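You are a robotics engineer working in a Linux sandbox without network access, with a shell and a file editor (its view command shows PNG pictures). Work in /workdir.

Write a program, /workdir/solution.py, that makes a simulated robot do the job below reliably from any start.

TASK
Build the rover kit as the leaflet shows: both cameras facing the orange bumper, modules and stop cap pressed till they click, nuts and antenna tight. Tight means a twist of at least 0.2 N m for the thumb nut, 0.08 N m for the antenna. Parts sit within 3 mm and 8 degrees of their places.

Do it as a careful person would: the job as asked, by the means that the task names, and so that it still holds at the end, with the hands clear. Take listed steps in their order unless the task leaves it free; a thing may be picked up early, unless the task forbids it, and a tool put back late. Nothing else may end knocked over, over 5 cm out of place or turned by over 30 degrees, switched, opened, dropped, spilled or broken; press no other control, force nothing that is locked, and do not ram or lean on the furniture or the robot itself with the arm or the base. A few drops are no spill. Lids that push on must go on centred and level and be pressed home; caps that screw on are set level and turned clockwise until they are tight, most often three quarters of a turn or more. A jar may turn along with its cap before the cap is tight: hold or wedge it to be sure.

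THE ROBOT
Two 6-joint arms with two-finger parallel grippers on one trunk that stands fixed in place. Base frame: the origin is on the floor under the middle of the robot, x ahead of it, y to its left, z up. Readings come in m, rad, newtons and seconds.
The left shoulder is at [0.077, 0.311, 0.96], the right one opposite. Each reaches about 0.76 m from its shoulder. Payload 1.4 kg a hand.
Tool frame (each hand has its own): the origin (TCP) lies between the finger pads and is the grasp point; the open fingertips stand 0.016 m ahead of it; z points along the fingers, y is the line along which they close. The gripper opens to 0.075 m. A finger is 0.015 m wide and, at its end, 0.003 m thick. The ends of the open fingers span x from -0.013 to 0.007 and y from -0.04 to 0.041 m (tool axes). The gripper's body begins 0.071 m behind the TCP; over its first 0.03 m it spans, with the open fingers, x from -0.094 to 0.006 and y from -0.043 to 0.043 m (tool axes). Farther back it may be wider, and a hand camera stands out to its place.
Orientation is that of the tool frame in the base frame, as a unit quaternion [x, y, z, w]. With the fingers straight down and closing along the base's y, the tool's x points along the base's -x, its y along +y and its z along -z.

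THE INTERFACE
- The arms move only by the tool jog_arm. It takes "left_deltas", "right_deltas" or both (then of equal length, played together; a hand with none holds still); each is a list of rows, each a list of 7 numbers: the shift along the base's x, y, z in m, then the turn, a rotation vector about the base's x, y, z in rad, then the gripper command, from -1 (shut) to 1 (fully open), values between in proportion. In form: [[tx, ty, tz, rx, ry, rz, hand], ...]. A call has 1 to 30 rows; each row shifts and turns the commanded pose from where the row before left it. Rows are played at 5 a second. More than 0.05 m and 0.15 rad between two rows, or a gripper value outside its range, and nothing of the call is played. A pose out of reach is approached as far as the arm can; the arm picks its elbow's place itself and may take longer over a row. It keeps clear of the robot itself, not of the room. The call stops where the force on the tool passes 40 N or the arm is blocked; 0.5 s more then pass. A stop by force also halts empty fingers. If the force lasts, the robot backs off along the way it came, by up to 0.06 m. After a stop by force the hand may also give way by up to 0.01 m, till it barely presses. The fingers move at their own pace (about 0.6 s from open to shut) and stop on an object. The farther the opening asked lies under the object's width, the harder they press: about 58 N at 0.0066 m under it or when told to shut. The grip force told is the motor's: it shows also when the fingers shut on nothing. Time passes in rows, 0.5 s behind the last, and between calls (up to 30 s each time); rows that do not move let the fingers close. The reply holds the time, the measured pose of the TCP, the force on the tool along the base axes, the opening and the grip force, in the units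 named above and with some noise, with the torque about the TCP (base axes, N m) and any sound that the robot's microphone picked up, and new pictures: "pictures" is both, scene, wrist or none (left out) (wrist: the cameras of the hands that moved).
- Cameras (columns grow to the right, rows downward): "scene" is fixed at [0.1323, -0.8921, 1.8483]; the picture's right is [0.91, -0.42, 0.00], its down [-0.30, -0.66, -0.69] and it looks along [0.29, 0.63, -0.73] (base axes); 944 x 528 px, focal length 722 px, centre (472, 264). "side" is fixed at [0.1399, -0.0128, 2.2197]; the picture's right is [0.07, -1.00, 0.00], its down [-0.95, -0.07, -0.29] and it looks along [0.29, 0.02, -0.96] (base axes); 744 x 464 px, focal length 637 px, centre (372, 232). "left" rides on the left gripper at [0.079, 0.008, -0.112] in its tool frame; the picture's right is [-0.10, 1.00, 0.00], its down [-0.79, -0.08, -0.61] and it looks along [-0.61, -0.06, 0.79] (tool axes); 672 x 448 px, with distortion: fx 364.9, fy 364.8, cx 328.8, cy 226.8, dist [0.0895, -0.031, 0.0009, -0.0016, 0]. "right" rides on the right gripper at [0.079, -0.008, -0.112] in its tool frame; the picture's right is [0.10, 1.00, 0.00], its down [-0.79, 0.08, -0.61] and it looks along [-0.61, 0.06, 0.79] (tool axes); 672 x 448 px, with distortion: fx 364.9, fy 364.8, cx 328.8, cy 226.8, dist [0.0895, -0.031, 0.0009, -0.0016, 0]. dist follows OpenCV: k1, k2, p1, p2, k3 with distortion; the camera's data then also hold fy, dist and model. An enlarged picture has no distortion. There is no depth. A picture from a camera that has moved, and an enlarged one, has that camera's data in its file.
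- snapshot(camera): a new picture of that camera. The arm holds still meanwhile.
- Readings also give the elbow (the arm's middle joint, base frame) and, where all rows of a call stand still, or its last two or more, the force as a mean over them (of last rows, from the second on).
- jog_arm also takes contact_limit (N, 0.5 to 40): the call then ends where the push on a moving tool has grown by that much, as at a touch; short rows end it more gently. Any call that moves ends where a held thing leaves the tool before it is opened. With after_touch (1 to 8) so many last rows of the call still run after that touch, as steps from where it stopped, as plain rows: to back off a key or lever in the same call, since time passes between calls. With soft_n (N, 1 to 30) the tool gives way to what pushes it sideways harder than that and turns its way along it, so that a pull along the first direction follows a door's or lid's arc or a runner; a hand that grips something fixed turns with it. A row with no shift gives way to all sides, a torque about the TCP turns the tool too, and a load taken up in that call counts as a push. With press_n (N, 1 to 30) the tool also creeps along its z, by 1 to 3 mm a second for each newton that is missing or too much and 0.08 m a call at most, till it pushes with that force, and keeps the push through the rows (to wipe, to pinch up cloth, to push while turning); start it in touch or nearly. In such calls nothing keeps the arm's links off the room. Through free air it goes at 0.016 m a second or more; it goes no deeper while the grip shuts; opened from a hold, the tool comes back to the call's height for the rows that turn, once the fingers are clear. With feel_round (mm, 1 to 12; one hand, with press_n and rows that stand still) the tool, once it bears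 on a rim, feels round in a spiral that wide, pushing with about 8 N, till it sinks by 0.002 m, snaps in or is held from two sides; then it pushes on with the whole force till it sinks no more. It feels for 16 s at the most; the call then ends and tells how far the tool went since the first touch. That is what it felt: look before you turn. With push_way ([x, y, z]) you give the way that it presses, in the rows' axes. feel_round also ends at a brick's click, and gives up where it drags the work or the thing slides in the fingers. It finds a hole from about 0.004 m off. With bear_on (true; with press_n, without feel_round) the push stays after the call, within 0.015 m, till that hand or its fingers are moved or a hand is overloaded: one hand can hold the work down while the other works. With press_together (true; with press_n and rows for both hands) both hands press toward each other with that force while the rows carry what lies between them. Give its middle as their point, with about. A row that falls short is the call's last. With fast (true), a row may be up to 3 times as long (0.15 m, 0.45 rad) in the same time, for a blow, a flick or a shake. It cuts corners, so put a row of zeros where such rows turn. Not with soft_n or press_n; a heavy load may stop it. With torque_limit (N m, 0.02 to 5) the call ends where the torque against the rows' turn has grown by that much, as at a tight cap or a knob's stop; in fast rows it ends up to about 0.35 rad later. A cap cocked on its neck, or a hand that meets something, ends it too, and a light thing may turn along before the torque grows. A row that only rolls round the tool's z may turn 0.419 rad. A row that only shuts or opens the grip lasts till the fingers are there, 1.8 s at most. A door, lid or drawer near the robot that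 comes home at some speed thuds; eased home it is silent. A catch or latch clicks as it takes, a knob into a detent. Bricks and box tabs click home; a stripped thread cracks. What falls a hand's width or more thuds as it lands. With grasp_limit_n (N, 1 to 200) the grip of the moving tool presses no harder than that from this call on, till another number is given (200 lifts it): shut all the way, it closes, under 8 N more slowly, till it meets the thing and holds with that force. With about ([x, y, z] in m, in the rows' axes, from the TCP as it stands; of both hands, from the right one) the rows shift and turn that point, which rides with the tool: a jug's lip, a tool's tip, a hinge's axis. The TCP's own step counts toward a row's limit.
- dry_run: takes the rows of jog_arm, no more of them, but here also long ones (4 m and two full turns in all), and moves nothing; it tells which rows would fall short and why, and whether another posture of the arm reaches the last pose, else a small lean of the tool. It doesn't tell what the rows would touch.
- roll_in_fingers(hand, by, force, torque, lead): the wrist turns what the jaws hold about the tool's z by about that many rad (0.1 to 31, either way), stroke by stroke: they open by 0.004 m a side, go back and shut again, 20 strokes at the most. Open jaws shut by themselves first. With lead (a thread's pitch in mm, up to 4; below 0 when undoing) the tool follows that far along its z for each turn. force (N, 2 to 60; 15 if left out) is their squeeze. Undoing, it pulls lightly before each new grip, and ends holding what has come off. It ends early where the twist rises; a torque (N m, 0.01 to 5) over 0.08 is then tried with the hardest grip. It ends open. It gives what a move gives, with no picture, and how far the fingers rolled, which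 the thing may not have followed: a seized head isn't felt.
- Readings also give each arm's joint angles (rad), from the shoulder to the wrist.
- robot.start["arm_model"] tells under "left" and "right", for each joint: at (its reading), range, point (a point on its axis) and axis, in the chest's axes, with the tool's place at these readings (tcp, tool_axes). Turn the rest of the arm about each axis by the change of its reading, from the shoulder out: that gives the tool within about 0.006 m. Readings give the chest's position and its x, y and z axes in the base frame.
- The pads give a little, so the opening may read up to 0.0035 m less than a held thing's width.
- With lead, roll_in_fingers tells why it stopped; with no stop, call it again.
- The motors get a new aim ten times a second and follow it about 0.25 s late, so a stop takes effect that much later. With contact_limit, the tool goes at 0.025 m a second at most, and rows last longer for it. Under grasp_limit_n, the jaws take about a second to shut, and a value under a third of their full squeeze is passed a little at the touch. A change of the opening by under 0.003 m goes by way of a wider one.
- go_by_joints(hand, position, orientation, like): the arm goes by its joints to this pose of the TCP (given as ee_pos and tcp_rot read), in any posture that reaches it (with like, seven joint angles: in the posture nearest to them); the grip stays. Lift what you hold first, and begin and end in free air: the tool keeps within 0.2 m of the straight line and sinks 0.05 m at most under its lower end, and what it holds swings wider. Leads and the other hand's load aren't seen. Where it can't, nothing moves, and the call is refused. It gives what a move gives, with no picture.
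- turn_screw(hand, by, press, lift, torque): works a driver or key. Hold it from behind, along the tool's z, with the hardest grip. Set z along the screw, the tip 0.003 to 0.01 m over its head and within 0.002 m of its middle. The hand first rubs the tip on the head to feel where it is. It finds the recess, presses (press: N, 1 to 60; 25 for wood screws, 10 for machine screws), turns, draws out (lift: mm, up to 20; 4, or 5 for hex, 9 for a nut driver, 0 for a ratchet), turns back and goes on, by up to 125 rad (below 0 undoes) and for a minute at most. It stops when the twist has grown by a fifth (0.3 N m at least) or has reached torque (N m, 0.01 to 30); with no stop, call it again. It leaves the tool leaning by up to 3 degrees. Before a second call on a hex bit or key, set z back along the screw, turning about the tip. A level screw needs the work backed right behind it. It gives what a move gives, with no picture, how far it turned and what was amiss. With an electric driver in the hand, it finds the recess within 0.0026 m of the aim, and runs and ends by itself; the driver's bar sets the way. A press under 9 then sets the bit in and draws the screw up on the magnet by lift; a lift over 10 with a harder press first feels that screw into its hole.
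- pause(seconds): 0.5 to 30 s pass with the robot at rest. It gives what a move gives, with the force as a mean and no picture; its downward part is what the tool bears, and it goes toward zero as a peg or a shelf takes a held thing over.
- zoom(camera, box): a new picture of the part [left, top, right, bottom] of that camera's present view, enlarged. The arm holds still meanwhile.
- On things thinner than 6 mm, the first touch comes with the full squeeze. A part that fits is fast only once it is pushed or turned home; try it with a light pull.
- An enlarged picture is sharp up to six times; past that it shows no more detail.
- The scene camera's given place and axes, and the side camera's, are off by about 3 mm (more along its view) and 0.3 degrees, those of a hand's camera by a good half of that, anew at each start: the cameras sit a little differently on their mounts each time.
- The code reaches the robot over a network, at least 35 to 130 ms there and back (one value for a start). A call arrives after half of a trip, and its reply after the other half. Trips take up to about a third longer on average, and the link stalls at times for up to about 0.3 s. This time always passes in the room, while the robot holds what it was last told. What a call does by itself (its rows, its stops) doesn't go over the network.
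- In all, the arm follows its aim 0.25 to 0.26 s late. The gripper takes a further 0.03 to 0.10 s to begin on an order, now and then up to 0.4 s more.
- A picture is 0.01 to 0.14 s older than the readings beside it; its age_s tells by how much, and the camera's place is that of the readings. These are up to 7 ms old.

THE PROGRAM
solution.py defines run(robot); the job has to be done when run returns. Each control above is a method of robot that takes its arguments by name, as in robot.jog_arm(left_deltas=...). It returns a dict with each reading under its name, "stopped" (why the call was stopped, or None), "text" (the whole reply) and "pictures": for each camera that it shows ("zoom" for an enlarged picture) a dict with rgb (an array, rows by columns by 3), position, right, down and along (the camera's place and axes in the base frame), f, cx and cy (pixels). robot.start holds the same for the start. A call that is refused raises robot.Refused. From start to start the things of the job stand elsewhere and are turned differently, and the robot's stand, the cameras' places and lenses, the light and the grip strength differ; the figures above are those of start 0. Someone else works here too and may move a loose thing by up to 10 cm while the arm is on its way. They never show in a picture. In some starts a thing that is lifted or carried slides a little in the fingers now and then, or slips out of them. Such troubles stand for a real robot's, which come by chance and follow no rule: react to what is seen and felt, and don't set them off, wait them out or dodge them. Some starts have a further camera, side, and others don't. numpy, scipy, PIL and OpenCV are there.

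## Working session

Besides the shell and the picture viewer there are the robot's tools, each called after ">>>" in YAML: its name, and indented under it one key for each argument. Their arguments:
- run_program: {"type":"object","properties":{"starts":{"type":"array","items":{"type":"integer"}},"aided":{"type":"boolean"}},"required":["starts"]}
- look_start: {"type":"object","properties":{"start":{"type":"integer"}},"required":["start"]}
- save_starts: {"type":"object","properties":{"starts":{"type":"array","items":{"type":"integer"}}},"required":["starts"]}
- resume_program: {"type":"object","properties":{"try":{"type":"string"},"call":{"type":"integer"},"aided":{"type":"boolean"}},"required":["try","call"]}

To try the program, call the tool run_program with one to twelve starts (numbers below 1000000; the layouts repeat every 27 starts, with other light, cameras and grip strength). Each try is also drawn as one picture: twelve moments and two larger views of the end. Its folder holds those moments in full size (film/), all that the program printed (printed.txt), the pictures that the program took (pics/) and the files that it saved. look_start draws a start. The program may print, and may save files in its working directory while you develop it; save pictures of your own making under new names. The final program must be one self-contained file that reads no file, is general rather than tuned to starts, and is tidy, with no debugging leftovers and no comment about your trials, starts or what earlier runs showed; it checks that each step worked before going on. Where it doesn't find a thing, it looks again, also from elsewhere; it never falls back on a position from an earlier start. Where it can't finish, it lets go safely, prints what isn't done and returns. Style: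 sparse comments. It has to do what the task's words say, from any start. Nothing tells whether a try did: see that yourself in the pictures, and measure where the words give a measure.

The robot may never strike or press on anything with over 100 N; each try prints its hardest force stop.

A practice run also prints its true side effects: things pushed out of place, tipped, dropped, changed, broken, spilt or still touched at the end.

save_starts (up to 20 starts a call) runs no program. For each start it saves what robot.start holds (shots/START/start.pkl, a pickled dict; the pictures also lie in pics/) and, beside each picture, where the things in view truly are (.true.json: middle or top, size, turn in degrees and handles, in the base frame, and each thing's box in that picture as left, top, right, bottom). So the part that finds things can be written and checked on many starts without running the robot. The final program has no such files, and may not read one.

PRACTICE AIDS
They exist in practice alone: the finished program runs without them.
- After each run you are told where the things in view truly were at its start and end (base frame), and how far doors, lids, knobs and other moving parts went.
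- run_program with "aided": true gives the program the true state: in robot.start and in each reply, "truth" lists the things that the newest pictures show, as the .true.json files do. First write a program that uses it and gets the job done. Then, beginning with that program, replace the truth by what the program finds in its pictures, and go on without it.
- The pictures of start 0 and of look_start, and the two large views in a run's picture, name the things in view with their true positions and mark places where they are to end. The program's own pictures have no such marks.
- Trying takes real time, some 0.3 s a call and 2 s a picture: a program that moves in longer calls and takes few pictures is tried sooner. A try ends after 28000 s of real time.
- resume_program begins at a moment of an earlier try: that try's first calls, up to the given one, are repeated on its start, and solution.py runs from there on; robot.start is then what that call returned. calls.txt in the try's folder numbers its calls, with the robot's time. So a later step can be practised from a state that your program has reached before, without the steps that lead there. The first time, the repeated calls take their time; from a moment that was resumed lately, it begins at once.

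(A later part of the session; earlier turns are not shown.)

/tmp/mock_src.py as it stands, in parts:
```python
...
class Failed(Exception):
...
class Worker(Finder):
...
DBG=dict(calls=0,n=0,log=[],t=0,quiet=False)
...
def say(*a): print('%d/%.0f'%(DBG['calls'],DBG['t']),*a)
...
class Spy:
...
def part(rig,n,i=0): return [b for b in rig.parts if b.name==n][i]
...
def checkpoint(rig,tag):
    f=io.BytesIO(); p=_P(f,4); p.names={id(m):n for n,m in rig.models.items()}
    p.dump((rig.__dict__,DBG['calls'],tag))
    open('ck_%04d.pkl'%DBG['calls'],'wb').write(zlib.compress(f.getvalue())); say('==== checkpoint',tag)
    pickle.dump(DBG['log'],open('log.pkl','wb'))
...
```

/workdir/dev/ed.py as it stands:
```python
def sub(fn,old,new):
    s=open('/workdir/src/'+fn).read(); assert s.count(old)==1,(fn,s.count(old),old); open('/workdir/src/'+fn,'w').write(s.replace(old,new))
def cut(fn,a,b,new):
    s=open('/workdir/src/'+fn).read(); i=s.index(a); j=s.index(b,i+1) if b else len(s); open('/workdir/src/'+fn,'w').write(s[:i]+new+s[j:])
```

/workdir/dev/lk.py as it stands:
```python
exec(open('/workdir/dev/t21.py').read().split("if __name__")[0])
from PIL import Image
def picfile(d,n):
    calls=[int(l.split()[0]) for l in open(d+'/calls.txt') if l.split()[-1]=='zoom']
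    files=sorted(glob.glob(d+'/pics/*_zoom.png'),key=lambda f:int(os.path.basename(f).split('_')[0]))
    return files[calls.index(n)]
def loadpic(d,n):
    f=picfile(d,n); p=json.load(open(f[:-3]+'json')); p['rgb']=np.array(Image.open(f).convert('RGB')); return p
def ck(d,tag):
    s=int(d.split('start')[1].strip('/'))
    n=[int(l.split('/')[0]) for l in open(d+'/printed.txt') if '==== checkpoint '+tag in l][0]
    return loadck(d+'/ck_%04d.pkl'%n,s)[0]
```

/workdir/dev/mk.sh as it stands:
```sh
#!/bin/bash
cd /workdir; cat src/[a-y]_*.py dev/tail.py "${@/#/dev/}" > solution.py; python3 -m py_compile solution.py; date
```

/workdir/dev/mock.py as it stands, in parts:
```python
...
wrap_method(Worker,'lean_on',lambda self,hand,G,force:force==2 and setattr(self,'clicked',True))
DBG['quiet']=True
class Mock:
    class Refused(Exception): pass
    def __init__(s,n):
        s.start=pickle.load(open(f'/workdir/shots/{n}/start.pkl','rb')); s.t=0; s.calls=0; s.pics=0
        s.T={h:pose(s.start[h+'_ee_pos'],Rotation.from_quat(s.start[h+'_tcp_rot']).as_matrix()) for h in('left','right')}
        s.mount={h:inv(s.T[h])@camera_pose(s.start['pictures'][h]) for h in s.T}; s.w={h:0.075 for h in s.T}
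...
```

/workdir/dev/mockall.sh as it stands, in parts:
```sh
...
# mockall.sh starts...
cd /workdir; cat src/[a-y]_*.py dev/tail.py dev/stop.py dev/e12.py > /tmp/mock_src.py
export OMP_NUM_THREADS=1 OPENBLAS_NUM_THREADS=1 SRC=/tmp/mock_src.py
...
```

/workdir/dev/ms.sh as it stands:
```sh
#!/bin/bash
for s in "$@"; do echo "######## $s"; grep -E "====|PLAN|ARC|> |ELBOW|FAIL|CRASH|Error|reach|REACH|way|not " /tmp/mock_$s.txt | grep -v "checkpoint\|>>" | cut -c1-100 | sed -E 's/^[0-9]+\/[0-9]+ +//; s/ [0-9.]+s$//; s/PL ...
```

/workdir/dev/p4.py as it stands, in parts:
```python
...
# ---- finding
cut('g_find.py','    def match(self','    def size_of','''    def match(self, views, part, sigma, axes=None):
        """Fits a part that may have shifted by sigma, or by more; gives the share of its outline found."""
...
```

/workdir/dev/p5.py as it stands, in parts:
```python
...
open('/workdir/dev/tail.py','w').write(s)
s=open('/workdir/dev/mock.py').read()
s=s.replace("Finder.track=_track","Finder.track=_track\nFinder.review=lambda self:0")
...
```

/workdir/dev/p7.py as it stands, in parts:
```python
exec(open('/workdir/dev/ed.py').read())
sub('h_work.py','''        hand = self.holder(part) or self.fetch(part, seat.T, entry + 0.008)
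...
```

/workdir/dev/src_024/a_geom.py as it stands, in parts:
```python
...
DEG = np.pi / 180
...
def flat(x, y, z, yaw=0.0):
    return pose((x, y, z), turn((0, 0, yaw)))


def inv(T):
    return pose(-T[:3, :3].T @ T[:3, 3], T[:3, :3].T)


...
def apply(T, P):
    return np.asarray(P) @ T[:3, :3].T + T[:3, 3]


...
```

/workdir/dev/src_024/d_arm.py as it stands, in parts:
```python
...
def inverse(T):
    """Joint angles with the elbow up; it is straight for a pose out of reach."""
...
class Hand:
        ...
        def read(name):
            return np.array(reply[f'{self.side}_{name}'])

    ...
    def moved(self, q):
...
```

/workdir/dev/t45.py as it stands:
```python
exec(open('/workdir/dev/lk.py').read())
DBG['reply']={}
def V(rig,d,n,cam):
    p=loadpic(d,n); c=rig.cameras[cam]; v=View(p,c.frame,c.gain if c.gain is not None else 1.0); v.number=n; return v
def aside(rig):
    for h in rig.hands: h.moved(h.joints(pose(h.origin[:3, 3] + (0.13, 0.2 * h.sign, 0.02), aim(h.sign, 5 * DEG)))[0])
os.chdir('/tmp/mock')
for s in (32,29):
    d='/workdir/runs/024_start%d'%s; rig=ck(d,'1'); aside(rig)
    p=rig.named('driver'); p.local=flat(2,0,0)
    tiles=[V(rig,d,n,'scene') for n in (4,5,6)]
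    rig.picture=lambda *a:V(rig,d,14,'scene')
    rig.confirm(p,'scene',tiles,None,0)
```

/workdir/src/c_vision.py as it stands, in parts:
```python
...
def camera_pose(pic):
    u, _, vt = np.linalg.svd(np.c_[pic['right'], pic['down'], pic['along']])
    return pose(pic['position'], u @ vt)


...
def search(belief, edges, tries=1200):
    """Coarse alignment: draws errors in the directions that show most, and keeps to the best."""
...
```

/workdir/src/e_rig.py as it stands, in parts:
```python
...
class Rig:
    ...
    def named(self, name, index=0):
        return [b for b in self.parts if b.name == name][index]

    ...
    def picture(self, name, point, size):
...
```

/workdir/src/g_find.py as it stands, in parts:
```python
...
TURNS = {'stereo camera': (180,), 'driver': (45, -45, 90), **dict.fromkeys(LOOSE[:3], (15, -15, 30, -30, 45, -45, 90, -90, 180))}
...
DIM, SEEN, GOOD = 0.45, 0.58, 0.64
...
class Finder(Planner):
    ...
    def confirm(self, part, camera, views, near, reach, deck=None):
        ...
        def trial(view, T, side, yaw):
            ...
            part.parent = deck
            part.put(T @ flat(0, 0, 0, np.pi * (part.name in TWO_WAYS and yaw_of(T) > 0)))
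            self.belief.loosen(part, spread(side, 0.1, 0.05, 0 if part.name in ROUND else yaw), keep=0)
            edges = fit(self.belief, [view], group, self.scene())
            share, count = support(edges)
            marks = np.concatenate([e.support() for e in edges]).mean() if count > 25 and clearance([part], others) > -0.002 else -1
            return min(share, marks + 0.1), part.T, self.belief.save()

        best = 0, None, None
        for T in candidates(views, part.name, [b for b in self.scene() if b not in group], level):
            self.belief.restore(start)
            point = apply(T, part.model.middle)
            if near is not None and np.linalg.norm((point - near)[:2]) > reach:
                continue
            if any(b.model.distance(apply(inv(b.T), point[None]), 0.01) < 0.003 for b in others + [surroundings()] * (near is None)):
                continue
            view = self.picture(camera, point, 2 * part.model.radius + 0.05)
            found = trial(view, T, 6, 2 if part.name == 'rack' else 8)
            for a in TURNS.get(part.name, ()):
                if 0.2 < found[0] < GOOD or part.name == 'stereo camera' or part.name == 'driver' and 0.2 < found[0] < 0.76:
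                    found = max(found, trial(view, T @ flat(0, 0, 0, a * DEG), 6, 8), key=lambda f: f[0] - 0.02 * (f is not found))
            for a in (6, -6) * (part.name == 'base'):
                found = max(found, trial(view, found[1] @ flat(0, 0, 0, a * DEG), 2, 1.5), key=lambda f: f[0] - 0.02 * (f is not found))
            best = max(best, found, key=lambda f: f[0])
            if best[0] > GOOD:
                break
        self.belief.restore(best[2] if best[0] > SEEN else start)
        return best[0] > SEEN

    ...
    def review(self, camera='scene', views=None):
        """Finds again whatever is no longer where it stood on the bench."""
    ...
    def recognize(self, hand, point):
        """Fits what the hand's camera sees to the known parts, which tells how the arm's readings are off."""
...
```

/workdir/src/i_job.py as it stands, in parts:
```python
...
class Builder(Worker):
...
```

```bash
cd /workdir; cat > dev/t46.py <<'E'
exec(open('/workdir/dev/t45.py').read().split("os.chdir")[0])
os.chdir('/tmp/mock')
import re
for s in map(int,sys.argv[1:]):
    d='/workdir/runs/024_start%d'%s
    for side in ('left','right'):
        rig=ck(d,'1'); aside(rig); rig.parts=[b for b in rig.parts if b.name!='bars']
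        n=int(re.search(r'calibrate %s v(\d+)'%side,open(d+'/printed.txt').read()).group(1))
        h=getattr(rig,side); pic=loadpic(d,n); h.moved(inverse(inv(h.origin)@camera_pose(pic)@inv(h.mount)))
        rig.picture=lambda *a:V(rig,d,n,side)
        rig.recognize(h,None); t=time.time(); print(s,side); rig.review(side,[rig.picture()]); print('  %.1fs'%(time.time()-t))
E
OMP_NUM_THREADS=1 python3 dev/t46.py 32 29 27 28 3 31 33 35 2>&1 | cut -c1-220
```

```text
32 left
32/0 > REVIEW
32/0   confirm driver left True at 521 438 740 yaw -79 | v23:0.87/52
  1.9s
32 right
32/0 > REVIEW
  1.4s
29 left
32/0 > REVIEW
  1.2s
29 right
32/0 > REVIEW
32/0   confirm stereo camera right True at 467 -248 740 yaw -85 | v29:0.79/150 v29:0.74/86
  2.5s
27 left
38/0 > REVIEW
  1.4s
27 right
38/0 > REVIEW
  1.4s
28 left
31/0 > REVIEW
  1.1s
28 right
31/0 > REVIEW
  1.6s
3 left
44/0 > REVIEW
  1.4s
3 right
44/0 > REVIEW
  1.1s
31 left
31/0 > REVIEW
  1.4s
31 right
31/0 > REVIEW
  1.5s
33 left
32/0 > REVIEW
  1.3s
33 right
32/0 > REVIEW
  1.7s
35 left
31/0 > REVIEW
  1.5s
35 right
31/0 > REVIEW
  1.4s
```

```bash
cd /workdir; cat > /tmp/e.py <<'E'
exec(open('/workdir/dev/ed.py').read())
cut('g_find.py','''            for a in TURNS.get(part.name, ()):''','''            best = max(best, found''','''            for a in TURNS.get(part.name, ()):
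                if 0.2 < found[0] < (0.76 if part.name == 'driver' else GOOD) or part.name == 'stereo camera':
                    found = better(found, trial(view, T @ flat(0, 0, 0, a * DEG), 6, 8), 0.06 if a == 180 else 0.02)
            for a in (6, -6) * (part.name == 'base'):
                found = better(found, trial(view, found[1] @ flat(0, 0, 0, a * DEG), 2, 1.5), 0.02)
''')
sub('g_find.py','''            best = max(best, found, key=lambda f: f[0])
''','''            best = better(best, found, 0)
''')
sub('g_find.py','''        best = 0, None, None
        for T in candidates''','''        def better(old, new, margin):
            return new if new[0] > old[0] + margin else old

        best = 0, None, None
        for T in candidates''')
E
python3 /tmp/e.py; cat > dev/e16.py <<'E'

_steps=Builder.steps
def _st(self):
    for i,(n,f) in enumerate(_steps(self)):
        def g(i=i,n=n,f=f):
            if DBG['calls']: checkpoint(self,'%d %s'%(i,n))
            DBG['seat']=None; DBG['elbow']=[]; DBG['rig']=self
            f(); DBG['elbow'] and say('ELBOW %.0f %s %s'%min(DBG['elbow']))
        yield n,g
Builder.steps=_st
_run=run
def run(robot):
    try:
        _run(Spy(robot)); rig=DBG['rig']; checkpoint(rig,'end'); p=apply(rig.named('base').T,(0,0,0.13))
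        for c in ('scene','left','right'): cv2.imwrite('end_%s.jpg'%c,rig.picture(c,p,0.33).rgb[::(1 if c=='scene' else -1),::(1 if c=='scene' else -1),::-1])
    except Exception: say('CRASH',traceback.format_exc())
    finally: pickle.dump(DBG['log'],open('log.pkl','wb')); say('wall',{k:round(v) for k,v in DBG.get('wall',{}).items()},'cpu %.0f'%time.process_time()); print(' '*1500)
E
sed -i 's#dev/stop.py dev/e12.py#dev/e16.py#' dev/mockall.sh; time dev/mockall.sh 0 14; dev/ms.sh 0 14; tail -n 3 /tmp/mock_0.txt | cut -c1-200
```

```text
######## 0
| 1bas e-24(shift_base) | 2dri 1.00 l t44 h18 e-34(rise) | 3bat 1.00 l t44 h-4 e-5(rise) | 4sho 0.73 r t55 h16 e-51(align) | 5sho 0.81 l t44 h-17 e-26(align) | 6sho 0.81 l t44 h-23 e-24(align) | 7ply 0.37 l t52 h3 > RELAY e-17(pick) | 8ste 0.98 r t44 h67 > LEVEL e-30(rise) | 9tur e-18(shift_base) | 10com 0.10 > DRAG 0.73 l t52 h-60 e-48(pick) | 11lon 0.85 l t44 h-28 e-42(align) | 12lon 0.81 r t52 h16 e-48(align) | 13lon 0.83 l t44 h-37 e-4(align) | 14top 1.00 r t44 h1 e-43(align) | 15nut 0.34 r t66 h32 > RELAY > SET_DOWN 1.00 l t44 h-28 > SCREW ARC l 13 29..-67 t56 ARC r 2 11..3 t68 e-44(rise) | 16nut 0.92 r t52 h-10 > SCREW ARC l 2 -5..-13 t56 ARC r 9 69..5 t68 e-40(rise) | 17nut 1.00 r t44 h-6 > SCREW ARC l 19 43..-101 t64 ARC r 17 101..-27 t68 e-45(rise) | 18sto 0.92 r t52 h12 e-42(rise) | 19lid 1.00 r t44 h-5 e-29(rise) | 20ant 0.92 l t52 h-41 > SCREW ARC l 8 5..-51 t56 ARC r 6 58..18 t64 e-47(rise) | 21mas 1.00 l t44 h-91 e-31(rise) ==== end 
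######## 14
| 1bas e-39(shift_base) | 2dri 1.00 l t44 h-33 e-50(rise) | 3bat 1.00 l t44 h13 e-14(rise) | 4sho 0.71 r t66 h16 e-45(align) | 5sho 0.82 l t44 h-14 e-36(align) | 6sho 0.81 l t44 h-20 e-46(align) | 7ply 0.37 l t52 h-5 > RELAY e-27(align) | 8ste 0.10 > RELAY > SET_DOWN 0.96 r t44 h81 > LEVEL e-52(rise) | 9tur e-34(shift_base) | 10com 0.10 > DRAG 1.00 l t44 h-53 e-39(rise) | 11lon 0.82 l t48 h-25 e-47(align) | 12lon 0.79 r t58 h16 e-50(align) | 13lon 0.83 l t44 h-34 e-12(align) | 14top 0.96 r t48 h-18 e-38(rise) | 15nut 0.10 > RELAY > SET_DOWN 0.96 l t48 h-25 > SCREW ARC l 11 22..-58 t56 ARC r 0 e-47(rise) | 16nut 0.85 r t58 h-6 > SCREW ARC l 1 5..5 t68 ARC r 7 57..9 t68 e-44(align) | 17nut 1.00 r t44 h-8 > SCREW ARC l 18 42..-94 t64 ARC r 15 92..-20 t64 e-47(rise) | 18sto 0.64 r t55 h8 e-53(align) | 19lid 1.00 r t44 h-6 e-49(rise) | 20ant 0.88 l t55 h-37 > SCREW ARC l 6 -17..-57 t64 ARC r 0 e-49(align) | 21mas 1.00 l t44 h-86 e-45(rise) ==== end 
681/643 wall {'jog_arm': 0, 'pause': 0, 'zoom': 0} cpu 155
                                                                                                                                                                                                        
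sim 643.1000000000001 calls 479 pics 202 cpu 157.83963346481323
real	2m42.059s
user	5m12.303s
sys	0m3.664s
```

```bash
cd /workdir; python3 - <<'E'
s=open('dev/mock.py').read()
if 'FAILAT' not in s:
    s=s.replace("DBG['quiet']=True","""DBG['quiet']=True
_enter=Worker.enter
def _en(self,hand,part,seat,entry):
    if part.name==os.environ.get('FAILAT'): raise Failed('test')
    return _enter(self,hand,part,seat,entry)
Worker.enter=_en""")
    open('dev/mock.py','w').write(s)
E
export OMP_NUM_THREADS=1 SRC=/tmp/mock_src.py; (FAILAT="short spacer" python3 dev/mock.py 3 2>&1 | tail -n 14 | cut -c1-330 > /tmp/a.txt &  FAILAT="plywood deck" python3 dev/mock.py 5 2>&1 | tail -n 14 | cut -c1-330 > /tmp/b.txt; wait); cat /tmp/a.txt /tmp/b.txt
```

```text
112/100 > REVIEW
117/100   confirm plywood deck scene False at 653 268 756 yaw -89 | 
117/100   confirm top deck scene False at 665 -175 756 yaw -87 | 
117/100   confirm stereo camera scene False at 442 -197 740 yaw -85 | 
117/100   confirm rack scene False at 471 72 740 yaw -89 | 
117/100   confirm lidar scene False at 743 -350 740 yaw -90 | 
test
Stopped: the short spacer could not be fitted. Not done: short spacer, short spacer, short spacer, plywood deck, stereo camera, turn of the base, computer, long spacer, long spacer, long spacer, top deck, nut, nut, nut, stop cap, lidar, antenna, mast.
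119/106 > SET_DOWN
128/118     r grip w 31.0 0
130/124 ==== end
134/125 wall {'jog_arm': 0, 'pause': 0, 'zoom': 0} cpu 76
                                                                                                                                                                                                                                                                                                                                          
sim 124.60000000000005 calls 82 pics 52 cpu 76.0642466545105
202/163   confirm computer scene False at 736 420 740 yaw -112 | 
202/163   confirm rack scene False at 469 60 740 yaw -85 | 
test
203/164 > REVIEW
208/165   confirm computer scene False at 736 420 740 yaw -112 | 
208/165   confirm rack scene False at 469 60 740 yaw -85 | 
test
Stopped: the plywood deck could not be fitted. Not done: plywood deck, stereo camera, turn of the base, computer, long spacer, long spacer, long spacer, top deck, nut, nut, nut, stop cap, lidar, antenna, mast.
209/166 > SET_DOWN
218/175     l grip w 8.0 0
221/183 ==== end
225/183 wall {'jog_arm': 0, 'pause': 0, 'zoom': 0} cpu 63
                                                                                                                                                                                                                                                                                                                                          
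sim 183.40000000000012 calls 146 pics 79 cpu 63.74032187461853
```

```bash
cd /workdir; rm -rf dev/src_025; cp -r src dev/src_025; dev/mk.sh e16.py
```

```text
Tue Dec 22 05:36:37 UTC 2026
```

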